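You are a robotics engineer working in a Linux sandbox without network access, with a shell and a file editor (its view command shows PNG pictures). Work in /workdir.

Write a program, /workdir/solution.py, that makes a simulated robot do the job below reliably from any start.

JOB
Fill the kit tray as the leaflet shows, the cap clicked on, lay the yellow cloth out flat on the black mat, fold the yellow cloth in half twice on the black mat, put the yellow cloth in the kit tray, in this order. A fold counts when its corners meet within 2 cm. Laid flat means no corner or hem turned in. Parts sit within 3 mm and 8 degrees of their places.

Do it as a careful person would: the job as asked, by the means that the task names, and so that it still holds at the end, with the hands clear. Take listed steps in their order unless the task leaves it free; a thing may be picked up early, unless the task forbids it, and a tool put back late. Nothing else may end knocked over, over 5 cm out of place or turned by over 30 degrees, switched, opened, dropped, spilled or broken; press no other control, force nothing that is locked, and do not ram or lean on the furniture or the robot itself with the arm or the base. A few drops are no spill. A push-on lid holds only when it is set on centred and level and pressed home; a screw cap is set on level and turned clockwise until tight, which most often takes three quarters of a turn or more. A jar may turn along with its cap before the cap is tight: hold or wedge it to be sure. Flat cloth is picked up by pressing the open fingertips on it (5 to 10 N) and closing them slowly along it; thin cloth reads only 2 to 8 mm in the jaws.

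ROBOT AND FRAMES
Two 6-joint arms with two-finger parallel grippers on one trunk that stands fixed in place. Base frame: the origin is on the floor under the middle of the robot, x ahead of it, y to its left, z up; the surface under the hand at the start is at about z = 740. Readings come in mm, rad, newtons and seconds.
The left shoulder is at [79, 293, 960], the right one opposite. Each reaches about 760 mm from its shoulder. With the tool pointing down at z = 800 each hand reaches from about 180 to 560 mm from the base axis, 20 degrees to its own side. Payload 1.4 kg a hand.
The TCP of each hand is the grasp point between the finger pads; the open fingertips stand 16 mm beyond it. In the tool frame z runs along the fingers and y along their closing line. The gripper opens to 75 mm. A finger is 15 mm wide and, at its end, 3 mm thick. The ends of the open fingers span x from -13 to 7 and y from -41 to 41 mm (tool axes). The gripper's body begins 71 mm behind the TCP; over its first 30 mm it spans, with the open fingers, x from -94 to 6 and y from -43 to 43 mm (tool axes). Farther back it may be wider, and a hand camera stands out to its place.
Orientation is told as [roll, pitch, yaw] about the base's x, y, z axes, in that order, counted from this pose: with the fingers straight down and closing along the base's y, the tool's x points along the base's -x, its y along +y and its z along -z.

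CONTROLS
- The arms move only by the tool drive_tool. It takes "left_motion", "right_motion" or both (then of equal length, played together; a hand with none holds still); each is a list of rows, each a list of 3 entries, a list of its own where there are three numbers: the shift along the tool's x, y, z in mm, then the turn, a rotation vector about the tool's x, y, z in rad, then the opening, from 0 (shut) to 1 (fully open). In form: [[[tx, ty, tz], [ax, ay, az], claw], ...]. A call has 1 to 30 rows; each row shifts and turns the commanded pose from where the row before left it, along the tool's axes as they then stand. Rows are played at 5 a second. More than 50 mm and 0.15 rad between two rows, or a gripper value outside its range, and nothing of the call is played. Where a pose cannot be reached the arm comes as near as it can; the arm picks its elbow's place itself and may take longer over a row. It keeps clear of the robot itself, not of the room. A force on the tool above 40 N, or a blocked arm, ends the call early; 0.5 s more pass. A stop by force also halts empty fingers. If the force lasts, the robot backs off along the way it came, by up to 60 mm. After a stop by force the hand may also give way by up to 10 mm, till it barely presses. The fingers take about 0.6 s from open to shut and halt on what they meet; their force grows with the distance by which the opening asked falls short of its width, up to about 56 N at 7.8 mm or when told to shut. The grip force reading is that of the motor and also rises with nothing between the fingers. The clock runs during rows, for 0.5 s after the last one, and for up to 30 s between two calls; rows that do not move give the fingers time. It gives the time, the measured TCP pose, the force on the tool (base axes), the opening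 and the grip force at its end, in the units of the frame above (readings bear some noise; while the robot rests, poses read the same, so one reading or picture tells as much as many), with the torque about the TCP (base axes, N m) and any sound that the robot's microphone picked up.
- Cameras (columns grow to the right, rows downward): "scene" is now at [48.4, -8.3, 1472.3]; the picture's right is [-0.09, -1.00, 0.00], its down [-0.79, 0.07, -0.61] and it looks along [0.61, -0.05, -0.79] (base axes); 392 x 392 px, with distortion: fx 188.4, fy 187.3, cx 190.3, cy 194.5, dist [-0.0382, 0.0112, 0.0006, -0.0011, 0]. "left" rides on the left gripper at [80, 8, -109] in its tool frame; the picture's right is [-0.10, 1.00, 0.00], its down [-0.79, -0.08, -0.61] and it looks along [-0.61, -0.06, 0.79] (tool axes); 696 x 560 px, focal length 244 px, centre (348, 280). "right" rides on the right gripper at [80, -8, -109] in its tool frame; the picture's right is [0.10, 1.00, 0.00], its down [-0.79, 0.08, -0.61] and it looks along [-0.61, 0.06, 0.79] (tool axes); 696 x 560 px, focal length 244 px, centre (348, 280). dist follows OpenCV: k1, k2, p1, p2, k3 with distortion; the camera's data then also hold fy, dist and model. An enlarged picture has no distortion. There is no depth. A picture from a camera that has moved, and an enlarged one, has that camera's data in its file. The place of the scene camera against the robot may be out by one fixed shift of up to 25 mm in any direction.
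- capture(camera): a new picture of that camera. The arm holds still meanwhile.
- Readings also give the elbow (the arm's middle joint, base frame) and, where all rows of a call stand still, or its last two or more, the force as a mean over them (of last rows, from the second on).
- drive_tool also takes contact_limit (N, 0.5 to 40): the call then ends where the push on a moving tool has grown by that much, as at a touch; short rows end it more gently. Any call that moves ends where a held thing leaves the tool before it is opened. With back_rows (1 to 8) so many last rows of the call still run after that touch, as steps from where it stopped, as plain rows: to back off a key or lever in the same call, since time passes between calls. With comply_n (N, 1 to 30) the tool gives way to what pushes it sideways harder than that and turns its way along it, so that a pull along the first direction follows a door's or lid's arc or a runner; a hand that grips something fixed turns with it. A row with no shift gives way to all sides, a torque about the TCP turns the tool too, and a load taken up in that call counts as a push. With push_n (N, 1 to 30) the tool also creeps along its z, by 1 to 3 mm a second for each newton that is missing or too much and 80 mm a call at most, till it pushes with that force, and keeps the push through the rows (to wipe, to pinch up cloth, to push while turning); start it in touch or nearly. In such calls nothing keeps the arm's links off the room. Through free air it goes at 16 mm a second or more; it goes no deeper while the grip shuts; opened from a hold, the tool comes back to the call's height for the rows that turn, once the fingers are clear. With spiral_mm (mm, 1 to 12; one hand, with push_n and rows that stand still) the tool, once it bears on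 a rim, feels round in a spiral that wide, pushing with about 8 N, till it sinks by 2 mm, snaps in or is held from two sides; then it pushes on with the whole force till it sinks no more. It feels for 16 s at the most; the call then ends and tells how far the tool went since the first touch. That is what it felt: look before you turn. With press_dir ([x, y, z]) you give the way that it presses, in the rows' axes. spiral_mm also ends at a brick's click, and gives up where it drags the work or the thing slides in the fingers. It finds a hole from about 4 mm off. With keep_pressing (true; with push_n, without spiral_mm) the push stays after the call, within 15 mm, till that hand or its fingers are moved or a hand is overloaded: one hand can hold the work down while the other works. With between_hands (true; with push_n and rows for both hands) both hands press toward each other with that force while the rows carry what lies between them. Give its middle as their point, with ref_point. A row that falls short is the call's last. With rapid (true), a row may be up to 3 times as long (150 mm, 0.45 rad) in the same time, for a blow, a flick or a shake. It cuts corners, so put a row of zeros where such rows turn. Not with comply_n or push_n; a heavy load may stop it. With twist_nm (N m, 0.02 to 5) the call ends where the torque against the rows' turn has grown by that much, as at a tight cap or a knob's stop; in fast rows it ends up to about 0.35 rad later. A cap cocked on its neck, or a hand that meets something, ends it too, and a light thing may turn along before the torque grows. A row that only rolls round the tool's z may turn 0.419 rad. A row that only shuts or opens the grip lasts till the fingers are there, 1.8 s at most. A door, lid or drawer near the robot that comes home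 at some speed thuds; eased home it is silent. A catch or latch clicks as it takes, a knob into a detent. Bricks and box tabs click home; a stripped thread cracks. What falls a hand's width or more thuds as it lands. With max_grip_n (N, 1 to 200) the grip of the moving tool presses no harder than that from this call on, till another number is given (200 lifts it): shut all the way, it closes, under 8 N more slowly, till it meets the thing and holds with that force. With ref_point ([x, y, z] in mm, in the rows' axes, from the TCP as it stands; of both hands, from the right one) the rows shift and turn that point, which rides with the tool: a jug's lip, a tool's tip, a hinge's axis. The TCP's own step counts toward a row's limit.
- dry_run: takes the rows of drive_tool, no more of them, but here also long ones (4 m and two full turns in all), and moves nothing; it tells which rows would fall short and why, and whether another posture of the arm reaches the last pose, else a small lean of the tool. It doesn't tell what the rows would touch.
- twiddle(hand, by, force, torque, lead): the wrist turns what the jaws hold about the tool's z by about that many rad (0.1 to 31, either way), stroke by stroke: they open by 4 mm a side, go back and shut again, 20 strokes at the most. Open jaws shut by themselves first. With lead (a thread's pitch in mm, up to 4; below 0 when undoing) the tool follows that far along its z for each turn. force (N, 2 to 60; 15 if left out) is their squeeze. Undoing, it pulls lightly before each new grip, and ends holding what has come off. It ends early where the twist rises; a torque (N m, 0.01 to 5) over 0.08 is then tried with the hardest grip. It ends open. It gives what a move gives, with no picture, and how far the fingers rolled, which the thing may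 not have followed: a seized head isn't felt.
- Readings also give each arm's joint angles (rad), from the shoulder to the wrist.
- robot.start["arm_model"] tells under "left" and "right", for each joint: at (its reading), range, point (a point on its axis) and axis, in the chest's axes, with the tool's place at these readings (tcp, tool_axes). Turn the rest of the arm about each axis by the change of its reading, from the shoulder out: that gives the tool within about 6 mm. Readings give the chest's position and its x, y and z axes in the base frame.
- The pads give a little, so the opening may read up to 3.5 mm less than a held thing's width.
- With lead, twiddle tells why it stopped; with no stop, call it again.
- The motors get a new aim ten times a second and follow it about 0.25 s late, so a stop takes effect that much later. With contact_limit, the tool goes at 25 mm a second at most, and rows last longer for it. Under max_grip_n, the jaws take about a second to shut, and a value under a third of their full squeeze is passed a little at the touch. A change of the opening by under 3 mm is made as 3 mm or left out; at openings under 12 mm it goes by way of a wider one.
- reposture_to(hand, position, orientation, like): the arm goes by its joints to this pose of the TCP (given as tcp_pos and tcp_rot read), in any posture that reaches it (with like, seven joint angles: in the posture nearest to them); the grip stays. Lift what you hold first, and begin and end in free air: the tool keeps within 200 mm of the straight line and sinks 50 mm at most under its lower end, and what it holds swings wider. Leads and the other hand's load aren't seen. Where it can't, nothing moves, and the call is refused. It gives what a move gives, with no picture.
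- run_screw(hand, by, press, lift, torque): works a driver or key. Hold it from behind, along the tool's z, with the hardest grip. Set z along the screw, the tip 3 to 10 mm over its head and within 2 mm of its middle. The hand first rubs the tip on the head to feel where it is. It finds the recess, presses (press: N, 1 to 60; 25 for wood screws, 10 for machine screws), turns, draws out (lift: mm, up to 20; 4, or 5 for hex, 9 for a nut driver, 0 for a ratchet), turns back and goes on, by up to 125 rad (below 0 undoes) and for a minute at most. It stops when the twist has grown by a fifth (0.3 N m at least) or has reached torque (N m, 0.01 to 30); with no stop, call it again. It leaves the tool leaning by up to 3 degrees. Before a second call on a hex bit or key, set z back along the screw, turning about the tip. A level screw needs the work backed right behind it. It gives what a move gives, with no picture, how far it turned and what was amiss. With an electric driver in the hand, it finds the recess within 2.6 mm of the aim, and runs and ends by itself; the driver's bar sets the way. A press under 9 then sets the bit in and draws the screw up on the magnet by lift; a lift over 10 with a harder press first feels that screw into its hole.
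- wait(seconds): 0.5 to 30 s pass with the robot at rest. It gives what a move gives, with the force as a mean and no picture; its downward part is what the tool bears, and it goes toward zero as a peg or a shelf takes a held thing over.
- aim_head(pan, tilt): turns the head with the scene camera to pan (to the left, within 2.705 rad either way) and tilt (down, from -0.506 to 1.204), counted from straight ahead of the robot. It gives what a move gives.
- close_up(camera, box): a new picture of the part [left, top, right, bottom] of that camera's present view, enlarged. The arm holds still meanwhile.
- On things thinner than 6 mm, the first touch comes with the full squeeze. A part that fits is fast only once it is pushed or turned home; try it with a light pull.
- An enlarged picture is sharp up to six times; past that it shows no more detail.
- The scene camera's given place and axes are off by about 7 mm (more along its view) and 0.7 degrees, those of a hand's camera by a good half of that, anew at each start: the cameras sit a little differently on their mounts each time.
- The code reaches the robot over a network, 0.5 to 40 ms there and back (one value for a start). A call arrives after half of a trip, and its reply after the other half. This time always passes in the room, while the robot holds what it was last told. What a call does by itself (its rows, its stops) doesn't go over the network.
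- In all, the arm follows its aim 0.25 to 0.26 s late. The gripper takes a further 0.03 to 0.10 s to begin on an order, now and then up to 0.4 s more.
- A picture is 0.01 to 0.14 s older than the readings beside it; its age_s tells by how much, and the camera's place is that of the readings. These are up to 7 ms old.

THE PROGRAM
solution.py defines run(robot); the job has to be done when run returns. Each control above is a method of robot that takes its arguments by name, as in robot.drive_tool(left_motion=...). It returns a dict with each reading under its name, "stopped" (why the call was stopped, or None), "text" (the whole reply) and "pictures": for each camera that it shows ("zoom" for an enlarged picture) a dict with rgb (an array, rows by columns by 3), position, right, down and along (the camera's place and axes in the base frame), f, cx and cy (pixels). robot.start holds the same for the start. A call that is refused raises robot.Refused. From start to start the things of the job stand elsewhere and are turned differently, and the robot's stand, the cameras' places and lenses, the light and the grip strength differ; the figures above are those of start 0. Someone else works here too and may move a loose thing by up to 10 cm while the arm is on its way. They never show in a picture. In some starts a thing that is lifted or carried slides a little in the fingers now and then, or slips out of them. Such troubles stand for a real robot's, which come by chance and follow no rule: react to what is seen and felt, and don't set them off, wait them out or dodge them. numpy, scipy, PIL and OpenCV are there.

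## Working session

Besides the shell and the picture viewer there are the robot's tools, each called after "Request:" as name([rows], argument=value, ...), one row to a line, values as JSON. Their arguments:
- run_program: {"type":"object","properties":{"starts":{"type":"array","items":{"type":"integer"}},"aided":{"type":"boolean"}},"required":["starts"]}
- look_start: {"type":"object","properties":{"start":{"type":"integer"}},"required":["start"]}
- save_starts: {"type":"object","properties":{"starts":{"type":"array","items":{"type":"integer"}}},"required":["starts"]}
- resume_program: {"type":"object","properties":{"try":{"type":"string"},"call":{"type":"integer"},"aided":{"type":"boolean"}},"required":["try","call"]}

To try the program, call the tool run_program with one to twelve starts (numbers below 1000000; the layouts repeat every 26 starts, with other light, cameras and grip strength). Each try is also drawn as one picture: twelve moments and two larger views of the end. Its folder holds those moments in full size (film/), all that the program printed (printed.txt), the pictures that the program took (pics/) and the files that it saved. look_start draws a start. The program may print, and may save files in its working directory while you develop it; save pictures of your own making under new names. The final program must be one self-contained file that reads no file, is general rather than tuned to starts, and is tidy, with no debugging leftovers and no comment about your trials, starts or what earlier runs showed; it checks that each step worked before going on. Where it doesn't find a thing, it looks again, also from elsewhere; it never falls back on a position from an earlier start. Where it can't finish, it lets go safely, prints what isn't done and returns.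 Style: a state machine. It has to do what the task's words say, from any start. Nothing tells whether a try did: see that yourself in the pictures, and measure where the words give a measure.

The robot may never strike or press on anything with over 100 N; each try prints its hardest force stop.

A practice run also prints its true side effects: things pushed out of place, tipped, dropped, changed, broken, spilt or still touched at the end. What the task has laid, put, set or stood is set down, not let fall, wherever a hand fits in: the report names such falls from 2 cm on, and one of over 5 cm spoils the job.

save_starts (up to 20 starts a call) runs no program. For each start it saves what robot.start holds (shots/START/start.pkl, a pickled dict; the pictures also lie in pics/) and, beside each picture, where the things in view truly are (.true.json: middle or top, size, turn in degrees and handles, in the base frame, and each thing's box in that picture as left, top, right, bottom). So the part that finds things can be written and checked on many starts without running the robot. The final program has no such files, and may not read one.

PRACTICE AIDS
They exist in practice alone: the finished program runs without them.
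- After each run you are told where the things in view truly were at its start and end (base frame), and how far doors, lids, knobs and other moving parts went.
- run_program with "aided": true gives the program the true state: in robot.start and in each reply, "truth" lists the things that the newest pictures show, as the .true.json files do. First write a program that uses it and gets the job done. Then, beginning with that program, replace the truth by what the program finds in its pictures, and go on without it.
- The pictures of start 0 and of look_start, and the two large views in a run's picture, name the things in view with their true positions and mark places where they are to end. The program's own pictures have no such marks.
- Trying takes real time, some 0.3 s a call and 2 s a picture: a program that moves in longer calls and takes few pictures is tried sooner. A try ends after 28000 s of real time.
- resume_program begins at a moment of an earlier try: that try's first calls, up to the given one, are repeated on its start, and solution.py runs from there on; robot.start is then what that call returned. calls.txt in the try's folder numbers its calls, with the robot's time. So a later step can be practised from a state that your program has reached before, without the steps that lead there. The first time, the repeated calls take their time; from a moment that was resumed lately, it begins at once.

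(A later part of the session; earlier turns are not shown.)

```bash
cd /workdir; cp -r src src_v179; wc -l src/*; cat src/62_folding.py
```

```text
    30 src/00_head.py
   279 src/10_geometry.py
   303 src/20_arm.py
   407 src/30_rig.py
   251 src/40_tray.py
   147 src/55_cloth_sight.py
   159 src/58_bench.py
   354 src/59_parts.py
   311 src/60_cloth_moves.py
   355 src/61_spreading.py
   417 src/62_folding.py
   343 src/80_job.py
  3356 total


# ---------------------------------------------------------------- folding the cloth and putting it away

JAW_GAP = 28.0
PIN_GAP = 46.0
CREASE_GAP = 46.0
STRIP_HALF = np.array([63.0, 125.0])
PAD_HALF = np.array([63.0, 63.0])
STRIP_BITE = np.array([22.0, 28.0])         # the lower fingertip's aim: in from the hem, back from its loose corners
PAD_BITE = np.array([28.0, 29.0])
RIDGE = 22.0                                # how far a pinched crease lies inside the jaws


def jaw_axes(way, tilt, sense):
    """Axes of a hand whose fingers lean towards the heading way, one finger above the other."""
    return hand_axes(way + sense * np.pi / 2, tilt, way)


def jaw_tcp(xy, height, axes, gap=JAW_GAP):
    """The TCP that puts the tip of the lower finger at this place."""
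    return tcp_for(at(xy, height), axes) + axes[..., 1] * np.sign(axes[..., 2:, 1]) * (gap / 2 + 3)


def jaw_tip(arm):
    position, axes = arm.pose
    return position - jaw_tcp([0, 0], -TABLE_Z, axes, arm.gap)


class Hem:
    """An open edge of folded cloth, between two of its corners: the end of the fold and the loose corners.

    A finger that is under the fold can run along the hem and so get under all layers at the corners."""

    def __init__(self, corners, folded, loose):
        self.folded, self.loose, self.opposite = corners[folded], corners[loose], corners[(2 * loose - folded) % 4]
        self.inward = unit(corners[(2 * folded - loose) % 4] - self.folded + self.opposite - self.loose)
        self.sense = np.sign(cross2(self.inward, self.loose - self.folded))
        self.along = left_of(self.inward) * self.sense
        self.door = self.folded + self.inward * 22

    def pad(self):
        """The place of the pad that comes of turning this hem of a strip over, and the ends of the pad's hem at that fold."""
        return Frame(self.opposite - (self.along + self.inward) * PAD_HALF[0], heading(self.along)), (0, 3)[::int(self.sense)]

    def spot(self, bite):
        return self.loose + self.inward * bite[0] - self.along * bite[1]

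    def way(self, angle):
        """The heading that is turned by this angle from along the hem towards the cloth."""
        return heading(self.along) - self.sense * angle


class Slip:
    """How one hand gets to grip a hem near its loose corners while the other pins the cloth down."""

    def __init__(self, arm, hem, spot, entry, grip, cost):
        self.arm, self.hem, self.spot, self.entry, self.grip, self.cost = arm, hem, spot, entry, grip, cost
        self.pin = self.poses = self.exit = self.outward = None

    def axes(self, shares):
        """The hand's axes when its angle and its tilt have gone these shares of the way from the entry to the grip."""
        angle, tilt = self.entry + (self.grip - self.entry) * shares
        return jaw_axes(self.hem.way(angle), tilt, self.hem.sense)

    def doorstep(self, depth):
        return self.hem.door + towards(self.hem.way(self.entry[0])) * depth

    def turned(self, turn, tilt, twist):
        """The hand's axes when the gripped corners have been turned over, like a page, by this angle."""
        way = self.hem.way(self.grip[0])
        bend = (np.pi / 2 - tilt) * np.cos(turn)
        return (rot_z(twist) @ rot(np.r_[left_of(self.hem.inward), 0] * turn) @ rot(np.r_[left_of(towards(way)), 0] * bend)
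                @ jaw_axes(way, np.pi / 2, self.hem.sense))


class FoldHands(SpreadHands):
    """Grips the loose corners of folded cloth between the flats of the fingers, which leaves no crease."""

    SHORT, ALONG, ARC = 3.0, 0.5, 92.0
    LAYING = ((185, 136), (172, 122), (102, 98), (42, 40), (0, 20))      # run and height; the hems meet the mat at a flat angle

    def cheapest(self, arm, axes, cost, stations, **options):
        """The index of the cheapest axes that allow the lower fingertip at each (xy, height, gap), or None."""
        good = cost < np.inf
        for xy, height, gap in stations:
            if good.any():
                good[good] = self.rig.allows(arm, jaw_tcp(xy, height, axes, gap)[good], axes[good], 0.13, 8, skim=14, **options)
        return np.flatnonzero(good)[cost[good].argmin()] if good.any() else None

    def slip_plans(self, arm, hem, bite, depths):
        """Ways for a hand to grip a hem near its loose corners, starting with its fingertip at these depths in the door."""
        angle, tilt = grid(np.arange(0.5, 1.01, 0.1), [0.9, 1.0, 1.1])
        cost = 3 * (angle - 0.7) ** 2 + 2 * (1.1 - tilt)
        spot = hem.spot(bite)
        i = self.cheapest(arm, jaw_axes(hem.way(angle), tilt, hem.sense), cost,
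                          [(hem.door + towards(hem.way(angle)) * depth, height, JAW_GAP) for depth in depths for height in (0, 45)])
        if i is None:
            return
        entry, entry_cost = np.array([angle[i], tilt[i]]), cost[i]
        angle, tilt = grid(np.arange(0.6, 1.11, 0.1), [0.7, 0.8, 0.9])
        cost = entry_cost + 2 * (angle - 0.8) ** 2 + (0.9 - tilt)
        while (i := self.cheapest(arm, jaw_axes(hem.way(angle), tilt, hem.sense), cost,
                                  [(spot, 0, JAW_GAP), (spot, 5, 3), (spot, 50, 3)])) is not None:
            plan = Slip(arm, hem, spot, entry, np.array([angle[i], tilt[i]]), cost[i])
            if self.cheapest(arm, plan.axes([1, 0])[None], np.zeros(1), [(spot, 0, JAW_GAP)]) is not None:
                yield plan
            cost = np.where(angle < angle[i], cost, np.inf)

    def plan_page(self, plan):
        """Add the poses that turn the gripped end over, like a page, on to the other end; True if there are any."""
        hem, start = plan.hem, plan.spot
        end = hem.opposite + hem.along * (self.ALONG - STRIP_BITE[1]) - hem.inward * (STRIP_BITE[0] + self.SHORT)
        tilt, twist = grid(np.arange(0.4, 0.91, 0.1), np.arange(-3, 4) * 0.1)
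        cost = 0.6 * np.abs(0.8 - tilt) + 8 * twist ** 2
        way = hem.way(-plan.grip[0]) + twist
        out = end + hem.inward * 22 - towards(way) * 8
        i = self.cheapest(plan.arm, jaw_axes(way, tilt, -hem.sense), cost,
                          [(end + hem.inward * 10, 10, 3), (end, 45, 3), (out, 10, 25), (out, 40, 25)])
        if i is None:
            return False
        plan.poses, plan.exit, plan.cost = [], [np.r_[out[i] - end, 3]], plan.cost + cost[i]
        plan.outward = unit(hem.inward * 2 + hem.along * 3)
        for turn in np.linspace(0, np.pi, 11)[1:]:
            share = max(turn / np.pi, (1 - np.cos(turn)) / 2)
            axes = plan.turned(turn, plan.grip[1] if turn < np.pi / 2 else tilt[i], twist[i] * share)
            tip = at(start + (end - start) * share, 14 + self.ARC * np.sin(turn))
            plan.poses.append((tip - axes @ [-3.0, 0.0, TIP], axes))
        return self.rig.allows(plan.arm, *map(np.array, zip(*plan.poses)), 0.1, 8, skim=14).all()

    def plan_delivery(self, plan, pad, bed):
        """Add the poses that lay the gripped pad in the bed; True if there are any.

        Its far corner comes down first. At the last the hand goes forward again, so no drooping corner is rolled under."""
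        quarter, skew, twist, tilt, short = grid(np.arange(4), np.arange(-3, 4) * 0.1, np.arange(-2, 3) * 0.15,
                                                 np.arange(0.3, 0.91, 0.15), [0, 11])
        cost = 3 * skew ** 2 + 3 * twist ** 2 + 0.5 * np.abs(tilt - 0.75) + short / 40
        turn = bed.yaw + quarter * np.pi / 2 + skew - pad.yaw
        ahead = towards(heading(pad.xy - plan.spot) + turn)
        end = bed.xy - ahead * (norm(pad.xy - plan.spot) - 3) + unit(plan.arm.base - bed.xy) * short[:, None]
        way = plan.hem.way(plan.grip[0]) + turn + twist
        axes = jaw_axes(way, tilt, plan.hem.sense)
        path = [(end + ahead * forward, height, 3) for forward, height in ((77, 185), (77, 135), (28, 64), (-11, 38), (0, 13))]
        leaving = [(end - towards(way) * back, height, 20) for back, height in ((0, 13), (20, 15), (44, 36))]
        i = self.cheapest(plan.arm, axes, cost, leaving + path, ignore=("bed",))
        if i is None:
            return False
        plan.poses = [(jaw_tcp(xy[i], height, axes[i], 3), axes[i]) for xy, height, _ in path]
        plan.exit, plan.cost = [np.r_[xy[i] - end[i], height - 13] for xy, height, _ in leaving[1:]], plan.cost + cost[i]
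        plan.outward = -ahead[i]
        return True

    def plan_pin(self, plan):
        """Find where and how the other hand can press the cloth down with both fingertips, near the fold; True if it can."""
        rig, hem, arm, other = self.rig, plan.hem, plan.arm, self.rig.other(plan.arm)
        stations = [(plan.doorstep(-20), 50, 0), (plan.doorstep(14), 0, 0), (plan.spot, 0, 1)]
        stations += [(hem.door + (plan.spot - hem.door) * share, 0, [1, 0]) for share in (0.4, 0.7, 1)]
        passing = [arm.balls(jaw_tcp(xy, height, plan.axes(shares)), plan.axes(shares), JAW_GAP) for xy, height, shares in stations]
        passing = np.vstack([centres for centres, _ in passing]), np.hstack([radii for _, radii in passing])
        swing, tilt, depth, opening = grid(np.arange(-6, 7) * 0.3, np.arange(0, 0.91, 0.15), [70, 80, 90, 100], [PIN_GAP, 0])
        yaw = heading(hem.door - other.base) + swing
        axes = hand_axes(yaw, tilt)
        reach = axes[:, :2, 1] * (np.sign(axes[:, :2, 1] @ hem.along) * opening / 2)[:, None]
        spots = hem.folded + hem.inward * depth[:, None] + hem.along * 16 + reach
        cost = (depth - 70) / 60 + 0.5 * (opening == 0) + 0.1 * tilt + 0.02 * swing ** 2
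        good = np.abs(depth + 2 * reach @ hem.inward - 88) < 25
        for height in (0, 62):
            good[good] = rig.allows(other, tcp_for(at(spots[good], height), axes[good]), axes[good], skim=8)
        if good.any():
            cost[good] += crowding(ball_gap(other.balls(tcp_for(at(spots[good]), axes[good]), axes[good], PIN_GAP), passing) + APART - 12)
        i = np.where(good, cost, np.inf).argmin()
        plan.pin, plan.cost = (spots[i], axes[i], opening[i]), plan.cost + cost[i] / 2
        return good[i] and cost[i] < np.inf

    def best_pinned(self, plans):
        return next((plan for plan in sorted(plans, key=lambda plan: plan.cost)[:4] if self.plan_pin(plan)), None)

    def plan_quartering(self, arm, strip, side):
        """A hand's cheapest second fold for a strip whose loose edges lie to this side of its frame's x, or None."""
        hem = Hem(strip.world(box_corners(STRIP_HALF)), *((1, 0) if arm is self.rig.left else (2, 3))[::side])
        return self.best_pinned(filter(self.plan_page, self.slip_plans(arm, hem, STRIP_BITE, (14,))))

    def plan_packing(self, pad, corners, ends, bed):
        """The cheapest way to grip the pad by the hem with these ends and lay it in the bed, or None."""
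        plans = [next(self.slip_plans(arm, Hem(corners, *ends), PAD_BITE, (-20, 14)), None) for arm in self.rig.arms]
        return self.best_pinned([plan for plan in plans if plan and self.plan_delivery(plan, pad, bed)])

    def best_place(self, frame, half, turns, worth, pace):
        """Of the places on the mat for a cloth of this half size, the best as (cost, place, plan), or None.

        worth(place, limit) gives (cost, plan) or None; a shift by pace from frame counts as a cost of 1."""
        mat, places, best = self.rig.mat, [], (3.0, None)
        for x, y, turn in zip(*grid(np.arange(-80, 81, 20), np.arange(-105, 106, 21), turns)):
            place = Frame(mat.world([x, y]), frame.yaw + turn)
            if (np.abs(mat.local(place.world(box_corners(half)))) < MAT_HALF - 16).all():
                places.append(((norm(place.xy - frame.xy) + 100 * abs(turn)) / pace, place))
        for effort, place in sorted(places, key=lambda place: place[0]):
            if effort > best[0] - 0.1:
                break
            found = worth(place, best[0] - effort)
            if found is not None and effort + found[0] < best[0]:
                best = (effort + found[0], place, found[1])
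        return best[1] and best

    def plan_shove(self, pad, ends, bed):
        """The place and the shove that bring the pad to where it can be gripped well, or None."""
        def worth(place, limit):
            plan = self.plan_packing(place, place.world(box_corners(PAD_HALF)), ends, bed)
            turn = wrap(place.yaw - pad.yaw)
            if plan is None or 2 * plan.cost > limit or norm(place.xy - pad.xy) + 100 * abs(turn) < 10:
                return None
            track = np.linspace(pad.xy, place.xy, int(max(abs(turn) / 0.09, norm(place.xy - pad.xy) / 12)) + 2)
            shoves = [(shove[0], {arm: track}, shove[1]) for arm in self.rig.arms if (shove := self.shove_plan({arm: track}, turn))]
            return (2 * plan.cost, min(shoves, key=lambda shove: shove[0])[1:]) if shoves else None

        return self.best_place(pad, PAD_HALF, np.arange(-12, 13) * 0.25, worth, 400.0)

    def leans(self, fold):
        """How the hands lean as they lay the first fold; the less they do, the farther the upper layer reaches."""
        return {fold.arm: fold.hem.along * 0.48, self.rig.other(fold.arm): fold.hem.along * 0.96}

    def plan_halving(self, corners, bed):
        """How two hands pinch the flat cloth on its middle line and lay it down doubled, or None.

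        Gives the spots, the postures, the turn, the paths and the plan for the second fold."""
        left, right = self.rig.arms
        middles, options = (corners + np.roll(corners, -1, 0)) / 2, []
        for i, side, folder in itertools.product(range(4), (1, -1), self.rig.arms):
            line = unit(middles[i] - middles[i - 2])
            spots = {left: middles[i] - line * 18, right: middles[i - 2] + line * 18}
            frame, span = Frame(corners.mean(0), heading(line) - np.pi / 2), norm(spots[left] - spots[right]) / 2 - 1
            pinch = self.plan(spots, dict.fromkeys(spots, left_of(line)), senses={folder: -folder.side})
            if pinch is None:
                continue

            def worth(place, limit):
                fold = self.plan_quartering(folder, place, side)
                if fold is None or fold.cost > limit:
                    return None
                paths = {arm: [at(place.world([side * (back + RIDGE - STRIP_HALF[0]), arm.side * span]), height)
                               for back, height in self.LAYING] for arm in spots}
                turn = place.yaw - frame.yaw
                return fold.cost + self.carry_cost(paths, turn, trail=self.leans(fold)), (spots, pinch[1], turn, paths, fold)

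            self.adopt(pinch[1])
            found = self.best_place(frame, STRIP_HALF, np.arange(-6, 7) * 0.2, worth, 600.0)
            if found is not None:
                options.append((pinch[0] + found[0], found[2]))
        best = (np.inf, None)
        for cost, plan in sorted(options, key=lambda option: option[0]):
            if cost + 0.3 < best[0]:
                packing = self.plan_shove(*plan[-1].hem.pad(), bed) or (4.0,)
                best = min(best, (cost + packing[0] / 2, plan), key=lambda option: option[0])
        return best[1]

    def reaches(self, view, starts, way, steps, height):
        """How far the cloth reaches this way from each row of starting points, where the picture shows it; else nan."""
        pixels = view.project(at(starts[:, None] + way * steps[:, None], height))
        reaches = (steps[0] + (steps[1] - steps[0]) * (sample(yellowness(view.rgb), pixels) > 0.4).sum(-1))[view.sees(pixels).all(-1)]
        return np.median(reaches) if len(reaches) > 2 else np.nan

    def pinched_evenly(self, arm, inward, leeway):
        """Whether the pinched cloth reaches equally far, and far enough, to both sides of the fingers."""
        view, starts = self.rig.hand_view(arm), self.touch(arm) + inward * np.arange(0, 31, 5)[:, None]
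        flaps = np.array([self.reaches(view, starts, left_of(inward) * sense, np.arange(70, 135, 0.5), 2) for sense in (1, -1)])
        log('   flaps', arm.name, *flaps, 'gap', arm.gap); FLAPS(arm, inward); SNAP2(view, 'flaps_' + arm.name)
        return not (np.ptp(flaps) > leeway or (flaps < 113 - leeway).any())

    def halve(self, spots, ways, turn, paths, fold, leeway):
        """Make the first fold, and leave one finger under its end; False if the cloth was not caught evenly."""
        rig, arm = self.rig, fold.arm
        self.approach(spots, ways, CREASE_GAP)
        if not (self.pinch(spots, CREASE_GAP)
                and all(self.pinched_evenly(hand, unit(spots[rig.other(hand)] - spots[hand]), leeway) for hand in spots)):
            self.spread({hand: self.axes[hand][:2, 1] for hand in spots}, 20)
            return False
        self.carry({hand: [self.tip(hand) + UP * 130, path[0]] for hand, path in paths.items()}, turn)
        HUNG(fold)
        self.carry({hand: path[1:] for hand, path in paths.items()}, trail=self.leans(fold))
        rig.settle(*spots)
        log('   lean', [(hand.name, (hand.goal[1][:2, 2] @ fold.hem.along).round(2), (hand.goal[1][:2, 2] @ fold.hem.inward).round(2)) for hand in spots]); REL('laid', fold)
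        if not self.holds(*spots):
            return False
        tip, axes = jaw_tip(arm), arm.goal[1]
        gaps = np.linspace(3, JAW_GAP, 6)
        rig.play({arm: rig.joint_path(arm, [(jaw_tcp(tip, tip[2] - TABLE_Z, axes, gap), axes) for gap in gaps])}, {arm: gaps / FULL_GAP})
        self.holding.discard(arm)
        self.follow({arm: [(jaw_tcp(fold.doorstep(26), 6, fold.axes(0)), fold.axes(0))]}, step=12); REL('swivel', fold)
        self.withdraw(rig.other(arm))
        return True

    def skim(self, arm, stations, rows):
        """Take the lower fingertip through (xy, height, axes), a few at a time, holding it to its line.

        A fingertip that touches the mat digs in, so it is raised a little whenever it does."""
        lead, first, raised = np.zeros(3), 0, 0.0
        while first < len(stations):
            part = stations[first:first + rows]
            path = self.rig.joint_path(arm, [(jaw_tcp(xy, height + raised, axes) + lead, axes) for xy, height, axes in part])
            if self.rig.play({arm: path}, contact_limit=16):
                lead = lead + np.clip(0.6 * (at(part[-1][0], part[-1][1] + raised) - jaw_tip(arm)), -1.5, 1.5)
                first, raised = first + rows, raised + 0.7 * (arm.force[2] > 8)
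            else:
                raised += 1.0
                self.rig.shift(arm, UP * 2)
            if raised > 4:
                raise Trouble("a finger stuck on the mat")

    def pin(self, plan):
        other, (spot, axes, opening) = self.rig.other(plan.arm), plan.pin
        log('   pin', ((spot - plan.hem.folded) @ np.c_[plan.hem.inward, plan.hem.along]).round(), (axes[:2, 1] @ np.c_[plan.hem.inward, plan.hem.along]).round(1), opening)
        self.approach({other: spot}, {other: (0, axes)}, opening)
        self.hover({other: spot}, 25)
        self.rig.settle(other, within=3)
        self.hover({other: spot}, 4, step=7)
        self.slide({other: (spot, spot)}, 8, rows=2)

    def feel_floor(self, arm, xy, axes):
        """Touch the mat with the lower fingertip; gives the height at which that seems to be."""
        touch = self.rig.joint_path(arm, [(jaw_tcp(xy, 0, axes), axes)])[0]
        self.rig.play({arm: [(arm.aim + touch) / 2, touch] + [touch + arm.give(touch, -UP * 5)] * 2})
        return jaw_tip(arm)[2] - TABLE_Z

    def enter(self, plan):
        """Slip the lower finger under the fold from outside; gives the floor's height."""
        rig, arm, axes = self.rig, plan.arm, plan.axes(0)
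        outside, inside = plan.doorstep(-20), plan.doorstep(14)
        above, near = rig.joint_path(arm, [(jaw_tcp(outside, height, axes), axes) for height in (50, 12)])
        rig.swing({arm: above}, claws={arm: JAW_GAP / FULL_GAP})
        rig.play({arm: [(above + near) / 2, near]})
        rig.settle(arm)
        floor = self.feel_floor(arm, outside, axes)
        heights = floor + 2.2 + np.array([2.5, 2, 1, 0.5, 0, 0, 0, 0, 0, 0.5, 1, 1])
        self.skim(arm, [(xy, height, axes) for xy, height in zip(np.linspace(outside, inside, 12), heights)], 2)
        return floor

    def slip(self, plan, floor, thickness):
        """Run the lower finger along the hem and grip; True if the jaws hold all layers, which are at least this thick."""
        rig, arm, hem, other = self.rig, plan.arm, plan.hem, self.rig.other(plan.arm)
        inside = jaw_tip(arm)[:2]
        drift = hem.inward * ((plan.spot - inside) @ hem.inward)
        self.skim(arm, [(inside + (plan.spot - inside - drift) * share + drift * min(3 * share, 1), floor + 3.5,
                         plan.axes([min(3 * share, 1), 0])) for share in np.linspace(0, 1, 13)[1:]], 4)
        shares = np.minimum(np.arange(8) / 5, 1)
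        turns, gaps = [plan.axes([1, share]) for share in shares], JAW_GAP + (3 - JAW_GAP) * shares
        shutting = rig.joint_path(arm, [(jaw_tcp(plan.spot, floor + 4, axes, gap), axes) for axes, gap in zip(turns, gaps)])
        rig.play({arm: shutting}, {arm: (gaps - 3) / FULL_GAP})
        self.adopt({arm: (0, turns[-1])})
        self.holding.add(arm)
        log('   slip gap', arm.gap, arm.name, 'cost', round(plan.cost, 2), plan.entry.round(1), plan.grip.round(1), 'floor', round(floor, 1)); REL('slip', plan)
        if not (held := arm.gap >= thickness):
            self.slip_out(arm, [np.r_[-towards(hem.way(plan.grip[0])) * 26, 5]])
        self.hover({other: plan.pin[0]}, 6)
        for _ in range(2):
            rig.edge_away(other)
        rig.park(other)
        return held

    def slip_out(self, arm, offsets):
        """Open the jaws and draw the lower finger out from under the cloth, by way of these offsets."""
        position, axes = arm.goal
        position = position + axes[:, 1] * np.sign(axes[2, 1]) * 8
        self.follow({arm: [(position, axes)]}, claws={arm: 20 / FULL_GAP}, step=4)
        self.holding.discard(arm)
        self.follow({arm: [(position + offset, axes) for offset in offsets]}, step=8)
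        self.rig.play({arm: np.linspace(arm.aim, self.rig.raised(arm, arm.aim, 45), 6)[1:]})

    def leave(self, plan):
        """Let go of the corners that have been laid down, and pat them flat."""
        rig, arm, axes = self.rig, plan.arm, plan.arm.goal[1]
        rig.settle(arm); REL('down', plan)
        corner = jaw_tip(arm)[:2] + plan.outward * 27 + unit(axes[:2, 2]) * 3
        self.slip_out(arm, plan.exit); REL('out', plan)
        above, below = (jaw_tcp(corner, height, axes) for height in (40, 4))
        if rig.allows(arm, np.array([above, below]), np.array([axes, axes]), 0.02, 3, skim=14, ignore=("bed",)).all():
            self.follow({arm: [(above, axes)]}, claws={arm: JAW_GAP / FULL_GAP})
            rig.settle(arm, within=3)
            self.follow({arm: [(jaw_tcp(corner, 14, axes), axes)]}, step=9)
            self.feel_floor(arm, corner, axes); REL('pat', plan)
            rig.play({arm: np.linspace(arm.aim, rig.raised(arm, arm.aim, 55), 6)[1:]}); REL('patted', plan)

    def corner_offset(self, view, corner, ways, usual):
        """How far a corner of the strip lies from where it usually does, along the two ways that lead out of the cloth there."""
        reaches = [self.reaches(view, corner - aside * np.arange(12, 33, 4)[:, None], way, np.arange(-25, 25, 0.5), 3)
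                   for way, aside in (ways, ways[::-1])]
        return np.clip(np.nan_to_num(np.subtract(reaches, usual)), -12, 12)

    def far_offset(self, hem):
        """How the second fold's end has to shift for the strip as it lies; a shift along the strip counts at both its ends."""
        view, ways = self.rig.scene_view(at(hem.opposite + box_corners([60, 60]))), np.array([hem.inward, hem.along])
        offset = self.corner_offset(view, hem.opposite, ways, [5.5, 7.0])
        log('   far', offset.round(1)); SNAP2(view, 'far')
        return (offset * [1.8, 0.5]) @ ways

    def quarter(self, plan):
        """With a finger under the strip's end, make the second fold; False if the jaws did not get both layers."""
        self.pin(plan); REL('pinned', plan); MARK('pinned', plan=plan)
        if not self.slip(plan, self.feel_floor(plan.arm, plan.doorstep(26), plan.axes(0)), 1.9):
            return False
        offsets = np.linspace(np.zeros(3), np.r_[self.far_offset(plan.hem), 0], len(plan.poses))
        poses = [(position + offset, axes) for (position, axes), offset in zip(plan.poses, offsets)]
        reachable = self.rig.allows(plan.arm, *map(np.array, zip(*poses)), 0.03, 4, skim=14).all()
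        MARK('slip', plan=plan); self.follow({plan.arm: poses if reachable else plan.poses})
        self.leave(plan)
        return True

    def deliver(self, plan):
        """Grip the pad and lay it in the bed; False if the jaws did not get all layers."""
        rig, arm = self.rig, plan.arm
        MARK('pad', plan=plan); self.pin(plan)
        if not self.slip(plan, self.enter(plan), 3.55):
            return False
        rig.shift(arm, UP * 45)
        rig.swing({arm: rig.joint_path(arm, plan.poses[:1])[0]}); CLOTH('   over')
        self.follow({arm: plan.poses[1:]}, step=12)
        self.leave(plan)
        return True
```

```bash
cd /workdir; cat src/80_job.py
```

```text
# ---------------------------------------------------------------- the job, as a state machine

class Job:
    """Each state is a method that does one step, checks it, and names the next state."""

    STEPS = 110             # how many steps the job may take
    PATIENCE = 12           # how many of them may go wrong in a row

    def __init__(self, robot):
        self.rig = Rig(robot)
        self.bench = self.parts = self.cloth = self.home = self.stand = None
        self.sheet = self.fold = self.facing = self.nick = None
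        self.troubles = self.clearings = self.halvings = self.stalls = 0
        self.widest, self.towed = 0.0, False
        self.begin("flatten")

    def run(self, state="calibrate"):
        reason = "it takes too many steps"
        for _ in range(self.STEPS):
            log('STATE', state, self.rig.reply["clock"], round(time.process_time()), round(time.time() - G.setdefault('t0', time.time())))
            try:
                following = getattr(self, state)()
                self.troubles *= state in ("survey", "flatten")
            except Exception as trouble:
                log('TROUBLE', trouble, *([] if isinstance(trouble, Trouble) else [__import__('traceback').format_exc()[-600:]]))
                following, self.troubles = "survey" if self.bench else "calibrate", self.troubles + 1
                self.rig.variety += 0.3
                    self.let_go()
                if self.troubles >= self.PATIENCE:
                    reason = trouble
                    break
            state = following
            if state == "done":
                return
            self.let_go()
        print(f"Stopped in the step '{state}', as {reason}. Not done: {', '.join(self.left_to_do())}.")

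    def left_to_do(self):
        steps = [f"putting the {part.name} in its place" for part in PARTS if not (self.bench and self.bench.seated(part))]
        steps += ["laying the cloth out flat", "folding it twice"] * (self.stage == "flatten")
        return steps + ["putting the cloth in the tray"]

    def let_go(self):
        """Set down what the hands hold, and take them out of the way."""
        rig = self.rig
        if self.cloth is not None:
            self.cloth.let_go()
        for arm in rig.arms:
            arm.relax()
            if len(arm.load) and not (arm.gap > 12 and self.parts.put_aside(arm)):
                self.parts.release(arm)
        rig.park(*rig.arms)

    def calibrate(self):
        rig = self.rig
        rig.park(*rig.arms)
        rig.locate_mat()
        for arm in rig.arms:
            rig.locate_fingers(arm)
            rig.calibrate(arm)
            rig.park(arm)
        self.bench = Bench(rig)
        self.parts, self.cloth = PartHands(rig, self.bench), FoldHands(rig, self.bench)
        return "survey"

    def survey(self):
        """Look where the tray and the loose parts are now."""
        bench = self.bench
        self.rig.park(*self.rig.arms)
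        if not bench.look_at_tray() or not bench.look_at_cloth():
            raise Trouble("the tray or the cloth is not in view")
        bench.check_seats()
        missing = bench.look_for([part for part in PARTS if not bench.seated(part)])
        if missing and self.troubles and self.clearings < 2:
            return "clear"
        if missing:
            raise Trouble(f"the {missing[0].name} is not in view")
        loose = [part for part in PARTS if not bench.seated(part)]
        if not loose:
            if self.home and bench.tray.is_at(self.home):
                self.home = None
            return self.stage if bench.tray.is_at(self.tray_place()) else "place_tray"
        if self.crowded(loose[0]) and self.clearings < 2:
            return "clear"
        return "fetch_tray" if max(self.parts.seat_cost(part, bench.tray) for part in loose) > 0.65 else "fill"

    def crowded(self, part):
        """Whether the cloth lies so near the part that a finger would catch it."""
        xy = self.bench.poses[part][0][:2]
        return cv2.pointPolygonTest(self.bench.cloth.astype(np.float32), tuple(xy), True) > -part.radius - 8

    def clear(self):
        """Draw the cloth away from a part that it may hide, or from the one that is to be picked up next."""
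        bench, mat = self.bench, self.rig.mat
        self.clearings += 1
        if all(part in bench.poses for part in PARTS):
            xy = next(bench.poses[part][0][:2] for part in PARTS if not bench.seated(part))
        else:
            xy = bench.cloth.mean(0) + np.array([100, -100]) @ mat.axes
        plan = self.cloth.plan_clearing(xy); log('   clear', xy, bool(plan))
        if plan is not None:
            self.cloth.shove(*plan)
        return "survey"

    def slide_tray(self, drag):
        """Move one part out of the tray's way or, if there is none, slide the tray; True in that case."""
        bench, parts = self.bench, self.parts
        if drag.cost == np.inf:
            raise Trouble("no hand can slide the tray")
        for part in PARTS:
            if not bench.seated(part) and drag.sweeps(part, bench.poses[part][0][:2]):
                spots = parts.free_spots(part)
                spots = spots[~drag.sweeps(part, spots) & (np.abs(drag.target.local(spots)) > Tray.HALF + 60).any(-1)]
                self.move_part(*parts.plan_relay(part, spots, drag.target.seat(part))[1:], parts.set_down)
                return False
        if not drag.run():
            raise Trouble("the tray did not follow the hand")
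        bench.move_tray(drag.target)
        return True

    def move_part(self, source, target, finish):
        if source is None:
            raise Trouble("no hand can take a part where it has to go")
        log(source.part.name, finish.__name__, source.arm.name, 'tilt', round(np.arccos(-source.axes[2, 2]), 2), target.pose[0].round()); G['arm'] = source.arm
        if not self.parts.pick(source):
            raise Trouble(f"the {source.part.name} was not picked up")
        if not finish(target):
            raise Trouble(f"the {source.part.name} did not get to its place")
        self.rig.variety = 0.0

    def fetch_tray(self):
        """Slide the tray along the bench until the hands reach its holes with ease."""
        rig, tray = self.rig, self.bench.tray
        self.home = self.home or tray
        options = []
        obstacles, rig.obstacles = rig.obstacles, {}
        for offset in np.stack(grid([0, -25], np.arange(-240, 241, 40)), -1):
            target = Tray(tray.xy + offset @ rig.mat.axes, tray.yaw)
            if rig.mat.local(target.hull())[:, 1].max() < 460:
                cost = max(self.parts.seat_cost(part, target) for part in PARTS)
                options.append((cost + norm(offset) / 1000 + 0.1 * (offset[0] != 0), target))
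        rig.obstacles = obstacles
        target = min(options, key=lambda option: option[0])[1]
        log('fetch', rig.mat.local(target.xy) - rig.mat.local(tray.xy))
        if norm(target.xy - tray.xy) < 1:
            return "fill"
        self.slide_tray(Drag(rig, self.bench, target))
        return "survey"

    def fill(self):
        """Put the next part in its place, or nearer to it."""
        bench, parts = self.bench, self.parts
        part, *others = [part for part in PARTS if not bench.seated(part)]
        cost, *holds = parts.plan(part, bench.poses[part], bench.seat(part), 40)
        if cost > 0.85:
            relay_cost, *relay = parts.plan_relay(part, parts.free_spots(part), bench.seat(part))
            log('relay', cost, relay_cost)
            if min(cost, relay_cost) == np.inf and others:
                # Another part stands in the hand's way: the nearest goes first.
                place = bench.poses[part][0]
                other = min(others, key=lambda other: norm(bench.poses[other][0] - place))
                spots = parts.free_spots(other)
                relay_cost, *relay = parts.plan_relay(other, spots[norm(spots - place[:2]) > 280], bench.tray.seat(other))
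            if relay_cost < cost - 0.1:
                self.move_part(*relay, parts.set_down)
                return "survey"
        self.move_part(*holds, parts.insert)
        return "survey"

    def off_mat(self, tray):
        mat = self.rig.mat
        overlap = MAT_HALF[1] + 25 - mat.local(tray.hull())[:, 1].min()
        return tray if overlap < 35 else Tray(tray.xy + mat.axes[1] * overlap, tray.yaw)

    def tray_place(self):
        """Where the filled tray is to stand: where it was found, but off the mat and in reach until the cloth is in it."""
        home = self.home or self.bench.tray
        return home if self.stage == "inspect" else self.stand or self.off_mat(home)

    def place_tray(self):
        self.home = self.home or self.bench.tray
        self.slide_tray(Drag(self.rig, self.bench, self.tray_place()))
        return "survey"

    def look_at_cloth(self, height, yaw):
        self.rig.park(*self.rig.arms)
        if not self.bench.look_at_cloth(height, closely=True):
            raise Trouble("the cloth is not in view")
        self.sheet, self.cloth.untouched = Sheet(self.bench.cloth, yaw), True
        SHOW(self.sheet, name=self.stage)
        return self.sheet

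    def begin(self, stage):
        """Go on to a stage of the cloth's handling, which is taken up again after a trouble."""
        self.stage, self.strokes = stage, 0
        return stage

    def on_mat(self, sheet):
        return (np.abs(self.rig.mat.local(sheet.corners)) < MAT_HALF - 1).all()

    def flatten(self):
        """Choose by the cloth's outline what it needs next to lie flat on the mat."""
        hands, sheet = self.cloth, self.look_at_cloth(3, self.rig.mat.yaw)
        hands.lanes = hands.lanes or hands.find_lanes()
        gained = sheet.area > self.widest + 2500 or sheet.open
        self.widest, self.stalls = max(sheet.area, self.widest - 1500), 0 if gained else self.stalls + 1
        self.rig.variety = 0.0 if gained else min(self.rig.variety + 0.15, 1.0)
        if (np.abs(self.bench.tray.bed.local(sheet.outline.mean(0))) < 95).all():
            return "take_out"
        if sheet.flat(self.strokes > 0) and self.on_mat(sheet):
            return "halve"
        return "smooth" if sheet.open and self.strokes < 4 and not self.towed else "lay_out"

    def smooth(self):
        """Wipe the corners out, square the cloth up and bring it on to the mat, as long as that helps."""
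        hands, sheet, smoothed = self.cloth, self.sheet, self.strokes > 0
        nick = np.maximum(sheet.nicks - 4, 0).sum()
        helps = not smoothed or sheet.sharp(smoothed) or nick < self.nick - 2.5
        self.strokes, self.nick = self.strokes + 1, nick
        margin = SIDE if sheet.flat(smoothed) and self.on_mat(sheet) else 9
        plan = helps and (not sheet.sharp(smoothed) and hands.plan_wiping(sheet) or hands.plan_smoothing(sheet, hands.lanes[0].place, margin))
        log('   stroke', plan and (round(plan[0], 2), [(self.rig.mat.local(t[0]).round(), (t[-1] - t[0]).round()) for t in plan[1].values()]))
        if not plan:
            return "lay_out"
        hands.hints, hands.tried = [], []
        hands.shove(*plan[1:])
        return "flatten"

    def lay_out(self):
        """Lift the cloth by two of its corners, or by one, and lay it out again."""
        hands, sheet = self.cloth, self.sheet
        self.strokes = 0
        if sheet.packed and self.facing is not None or self.stalls > 2 and sheet.area < 0.56 * SIDE ** 2:
            return "crumple"
        corners = hands.corners_of(sheet, self.bench.views)
        grabs = hands.grabs_of(sheet, corners, self.bench.views[0])
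        plan = hands.best_grab(grabs)
        worth, best = plan[0].worth if plan else 0.0, grabs[0].worth if grabs else 0.0
        SHOW2(corners, grabs, plan)
        far = worth < 0.86 * best and best > 0.2 and not self.towed
        drawing = far and sheet.area > 0.75 * SIDE ** 2 and hands.plan_drawing(sheet, grabs[0])
        towing = far and not drawing and not sheet.open and worth < 0.6 * best and hands.plan_tow(grabs[0])
        self.towed = bool(drawing or towing)
        if drawing:
            log('   draw', [(self.rig.mat.local(t[0]).round(), (t[-1] - t[0]).round()) for t in drawing[1].values()], 'cpu', round(time.process_time()))
            hands.hints, hands.tried = [], []
            hands.shove(*drawing[1:])
            return "flatten"
        if towing:
            held = hands.tow(*towing)
        elif worth > 0.1:
            held = hands.lay_by_pair(*plan)
        else:
            beliefs = self.rig.varied([corner.belief for corner in corners])
            trailing = next(filter(None, (hands.plan_trail(corners[i]) for i in np.argsort(-beliefs))), None)
            held = hands.trail(*trailing) if trailing else hands.fetch(sheet.middle)
        if not held:
            raise Trouble("the cloth was not held by its corners")
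        return "flatten"

    def crumple(self):
        """Lift doubled cloth by its middle and set it down again, which parts its corners."""
        self.widest, self.facing = 0.0, None
        self.cloth.hints, self.cloth.tried = [], []
        if not self.cloth.fetch(self.sheet.middle):
            raise Trouble("the cloth was not held by its middle")
        return "flatten"

    def take_out(self):
        """Bring cloth that lies badly in the tray back on to the mat."""
        bed = self.bench.tray.bed
        del self.rig.obstacles["bed"]
        if not self.cloth.fetch(bed.world(np.clip(bed.local(self.sheet.middle), -50, 50))):
            raise Trouble("the cloth did not come out of the tray")
        return "survey"

    def halve(self):
        """Make the first fold."""
        plan = self.cloth.plan_halving(self.sheet.corners, self.bench.tray.bed)
        if plan is None:
            return "smooth" if self.strokes < 4 else "lay_out"
        self.fold = plan[-1]
        log('   halve', self.rig.mat.local(self.fold.hem.loose).round(), self.fold.hem.along.round(2), self.fold.arm.name, 'turn', round(plan[2], 2))
        self.halvings += 1
        if not self.cloth.halve(*plan, leeway=8 + 1.5 * self.halvings):
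            raise Trouble("the cloth was not held on its middle line")
        return "quarter"

    def quarter(self):
        """Make the second fold."""
        hem = self.fold.hem
        if not self.cloth.quarter(self.fold):
            raise Trouble("the second fold did not take both layers")
        self.facing = heading(hem.along)
        return self.begin("pack")

    def pack(self):
        """Check the folds, and put the cloth in the tray or shove it to where it can be gripped for that."""
        hands, bed, sheet = self.cloth, self.bench.tray.bed, self.look_at_cloth(5, self.facing)
        if not sheet.quartered or not self.on_mat(sheet) or self.strokes > 10:
            return self.begin("flatten")
        self.strokes, self.facing = self.strokes + 1, sheet.frame.yaw
        ends = self.fold.hem.pad()[1]
        plan = hands.plan_packing(sheet.frame, sheet.corners, ends, bed)
        if (self.strokes % 4 if plan is None else plan.cost > 0.5 + 0.3 * self.strokes):
            found = hands.plan_shove(sheet.frame, ends, bed)
            log('   shove', plan and round(plan.cost, 2), found and (round(found[0], 2), self.rig.mat.local(found[1].xy), round(wrap(found[1].yaw - sheet.frame.yaw), 2), [a.name for a in found[2][0]]))
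            if found is not None:
                self.facing = found[1].yaw
                hands.shove(*found[2])
                return "pack"
        if plan is None:
            return "turn_tray"
        if hands.deliver(plan):
            self.begin("inspect")
        return "survey"

    def turn_tray(self):
        """Find how the tray has to stand for a hand to lay the folded cloth in it."""
        bench, tray, options = self.bench, self.bench.tray, []
        for nearer, turn in zip(*grid([40, 120], np.arange(-3, 5) * 0.45)):
            stand = self.off_mat(Tray(tray.xy - self.rig.mat.axes[0] * nearer, tray.yaw + turn))
            if Drag(self.rig, bench, stand).cost < np.inf:
                bench.move_tray(stand)
                found = self.cloth.plan_shove(self.sheet.frame, self.fold.hem.pad()[1], stand.bed)
                bench.move_tray(tray)
                options += [(found[0] + 0.3 * abs(turn) + nearer / 400, stand)] if found else []
        if not options:
            self.begin("flatten")
            raise Trouble("no hand can lay the folded cloth in the tray")
        self.stand = min(options, key=lambda option: option[0])[1]; log('   stand', [(round(c, 2), s.xy.round(), round(s.yaw - tray.yaw, 2)) for c, s in options])
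        return "place_tray"

    def inspect(self):
        """Check that the cloth lies folded in the tray."""
        bed = self.bench.tray.bed
        sheet = self.look_at_cloth(9, bed.yaw)
        log('   bed', bed.local(sheet.corners).round().tolist(), np.abs(bed.local(sheet.outline)).max(0).round())
        return "done" if sheet.packed and (np.abs(bed.local(sheet.outline)) < 102).all() else self.begin("flatten")
```

```bash
cd /workdir; ls runs | grep '^179'; for s in 234 249; do echo == $s; grep -n -E "down|out|pat|over" runs/179_start$s/log.txt | tail -12 | cut -c1-260; done; grep -n "def raised" -A12 src/30_rig.py; grep -n "def rise" -A14 src/60_cloth_moves.py; grep -n "def follow" -A28 src/60_cloth_moves.py; grep -n "def give" -A10 src/20_arm.py
```

```text
179_start234
179_start237
179_start238
179_start241
179_start243
179_start247
179_start249
179_start250
179_start252
179_start253
179_start256
179_start258
== 234
64:brush set_down right tilt 0.8 [510. -24. 740.]
116:STATE lay_out 371.5 32 388
125:STATE lay_out 448.0 34 538
153:    down near [-4, -8, 9] [-2, 2, 16] far [-2, 6, 1] [2, 7, 3] tip [-27, -26, 11] max 17
154:    out near [0, -1, 4] [-2, 6, 7] far [-2, 5, 1] [3, 6, 3] tip [-3, -35, 53] max 8
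155:    pat near [-1, -1, 3] [-3, 7, 3] far [-2, 6, 1] [2, 6, 2] tip [-13, -1, 5] max 9
156:    patted near [-4, -8, 4] [-7, -2, 6] far [-7, -2, 1] [-2, -1, 3] tip [-21, -12, 24] max 7
170:   over [[128, 275, 171], [128, 281, 173], [125, 276, 182], [121, 275, 168]] top 220.0 open 0.17 pairs [6, 8, 10, 11, 11, 15]
171:    down near [-124, 140, 13] [-116, 136, 12] far [-122, 141, 25] [-123, 147, 16] tip [-83, 163, 14] max 15
172:    out near [-128, 137, 7] [-125, 136, 5] far [-123, 140, 10] [-125, 144, 8] tip [-60, 121, 71] max 9
173:    pat near [-128, 138, 8] [-125, 138, 5] far [-123, 141, 10] [-126, 146, 9] tip [-110, 159, 8] max 9
174:    patted near [-111, 114, 7] [-109, 114, 5] far [-107, 118, 9] [-110, 121, 8] tip [-100, 138, 13] max 8
== 249
48:tube set_down right tilt 0.8 [532.  12. 740.]
82:STATE lay_out 279.4 25 329
93:STATE lay_out 367.8 28 490
127:    down near [-2, 4, 17] [-4, -3, 15] far [1, 4, 4] [0, 3, 1] tip [-26, -26, 12] max 16
128:    out near [-4, 8, 5] [5, 4, 4] far [3, 4, 3] [2, 3, 1] tip [2, -32, 56] max 10
142:   over [[124, 291, 171], [126, 288, 177], [119, 288, 184], [118, 291, 165]] top 215.0 open 0.15 pairs [7, 8, 10, 14, 15, 19]
143:    down near [-169, 142, 18] [-161, 139, 23] far [-167, 145, 11] [-163, 144, 10] tip [-135, 157, 14] max 14
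144:    out near [-175, 143, 8] [-169, 141, 10] far [-174, 146, 7] [-173, 146, 5] tip [-108, 123, 76] max 8
145:    pat near [-177, 148, 7] [-172, 148, 9] far [-177, 151, 6] [-175, 151, 5] tip [-162, 149, 9] max 7
146:    patted near [-162, 123, 8] [-157, 123, 9] far [-162, 127, 6] [-161, 126, 5] tip [-149, 128, 13] max 7
126:    def raised(arm, q, rise):
127-        """Joint readings with the hand higher by rise, and drawn in as far as that takes."""
128-        position, axes = arm.true_chain(q)[:2]
129-        inward = np.r_[unit(arm.base - position[:2]), 0]
130-        lifted = (arm.reach((position + UP * rise + inward * pull, axes), 0.0) for pull in np.arange(0, 2 * rise, 15))
131-        return next((found for found in lifted if found is not None), q)
132-
133-    def lift(self, arm, rise):
134-        """Raise a hand straight up, as long as it reaches that."""
135-        return self.play({arm: [self.raised(arm, arm.aim, height) for height in np.linspace(0, rise, int(rise / 6) + 2)[1:]]})
136-
137-    def route(self, arm, end, step, gap):
138-        """A path by the joints on which the hand and its load keep clear of what stands about."""
128:    def rise(self, spots):
129-        """Stop pressing at {arm: xy} and lift the hands off the cloth."""
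130-        self.hover(spots, 4, step=50)
131-        self.rig.play({arm: np.linspace(arm.aim, self.rig.raised(arm, arm.aim, 45), 5)[1:] for arm in spots})
132-
133-    def touch(self, arm):
134-        """Where over the bench the fingertips are."""
135-        position, axes = arm.pose
136-        return (position - tcp_for(np.zeros(3), axes))[:2]
137-
138-    def hover(self, spots, height, **options):
139-        self.follow({arm: [self.pose(arm, xy, height)] for arm, xy in spots.items()}, **options)
140-
141-    def follow(self, goals, **options):
142-        if not self.rig.move(goals, **options):
141:    def follow(self, goals, **options):
142-        if not self.rig.move(goals, **options):
143-            raise Trouble("a hand was stopped on its way: " + str(self.rig.reply["stopped"]))
144-
145-    def adopt(self, ways):
146-        for arm, way in ways.items():
147-            self.yaw[arm], self.axes[arm] = way
148-
149-    def approach(self, spots, ways, opening, waiting=None):
150-        """Swing the hands to over {arm: xy}, while another may go to wait at the joint readings {arm: q}."""
151-        self.adopt(ways)
152-        goals = {arm: self.rig.joint_path(arm, [self.pose(arm, xy, 60)])[0] for arm, xy in spots.items()} | (waiting or {})
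153-        self.rig.swing(goals, claws=dict.fromkeys(goals, opening / FULL_GAP))
154-        untouched, self.untouched = self.untouched, False
155-        if untouched and not self.bench.cloth_unmoved():
156-            raise Trouble("the cloth has been moved")
157-
158-    def pinch(self, spots, opening, push=6.0, slack=None):
159-        """Pinch the cloth at {arm: xy}, while a hand that holds it already gives way by {arm: shift}; True if all hold it."""
160-        rig, still = self.rig, {arm: (xy, xy) for arm, xy in spots.items()}
161-        self.hover(spots, 16, claws=dict.fromkeys(spots, opening / FULL_GAP))
162-        rig.settle(*spots, within=2.5)
163-        self.hover(spots, 2, step=6)
164-        self.slide(still, push, rows=2)
165-        self.holding |= set(spots)
166-        others = {arm: rig.joint_path(arm, [(arm.goal[0] + shift * min(i / 5, 1), arm.goal[1]) for i in range(1, 9)])
167-                  for arm, shift in (slack or {}).items()}
168-        if not self.slide(still, push, (opening, 0), others=others):
169-            rig.sync(*spots)
71:    def give(self, q, force):
72-        """How far the joints' aims must lie beyond a touch at q for the hand to push with this force."""
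73-        position, _, axes, points = self.true_chain(q)
74-        return np.cross(axes, position - points) @ force / self.STIFFNESS
75-
76-    def measure_links(self):
77-        position, tool = self.rest
78-        wrist = self.point[5] + self.axis[5] * ((self.point[4] - self.point[5]) @ self.axis[5])
79-        self.wrist = (wrist - position) @ tool
80-        self.lengths = norm(np.diff(np.vstack([self.point[1:4], wrist]), axis=0))
81-        self.home_angles = self.link_angles(position, tool)[0]
```

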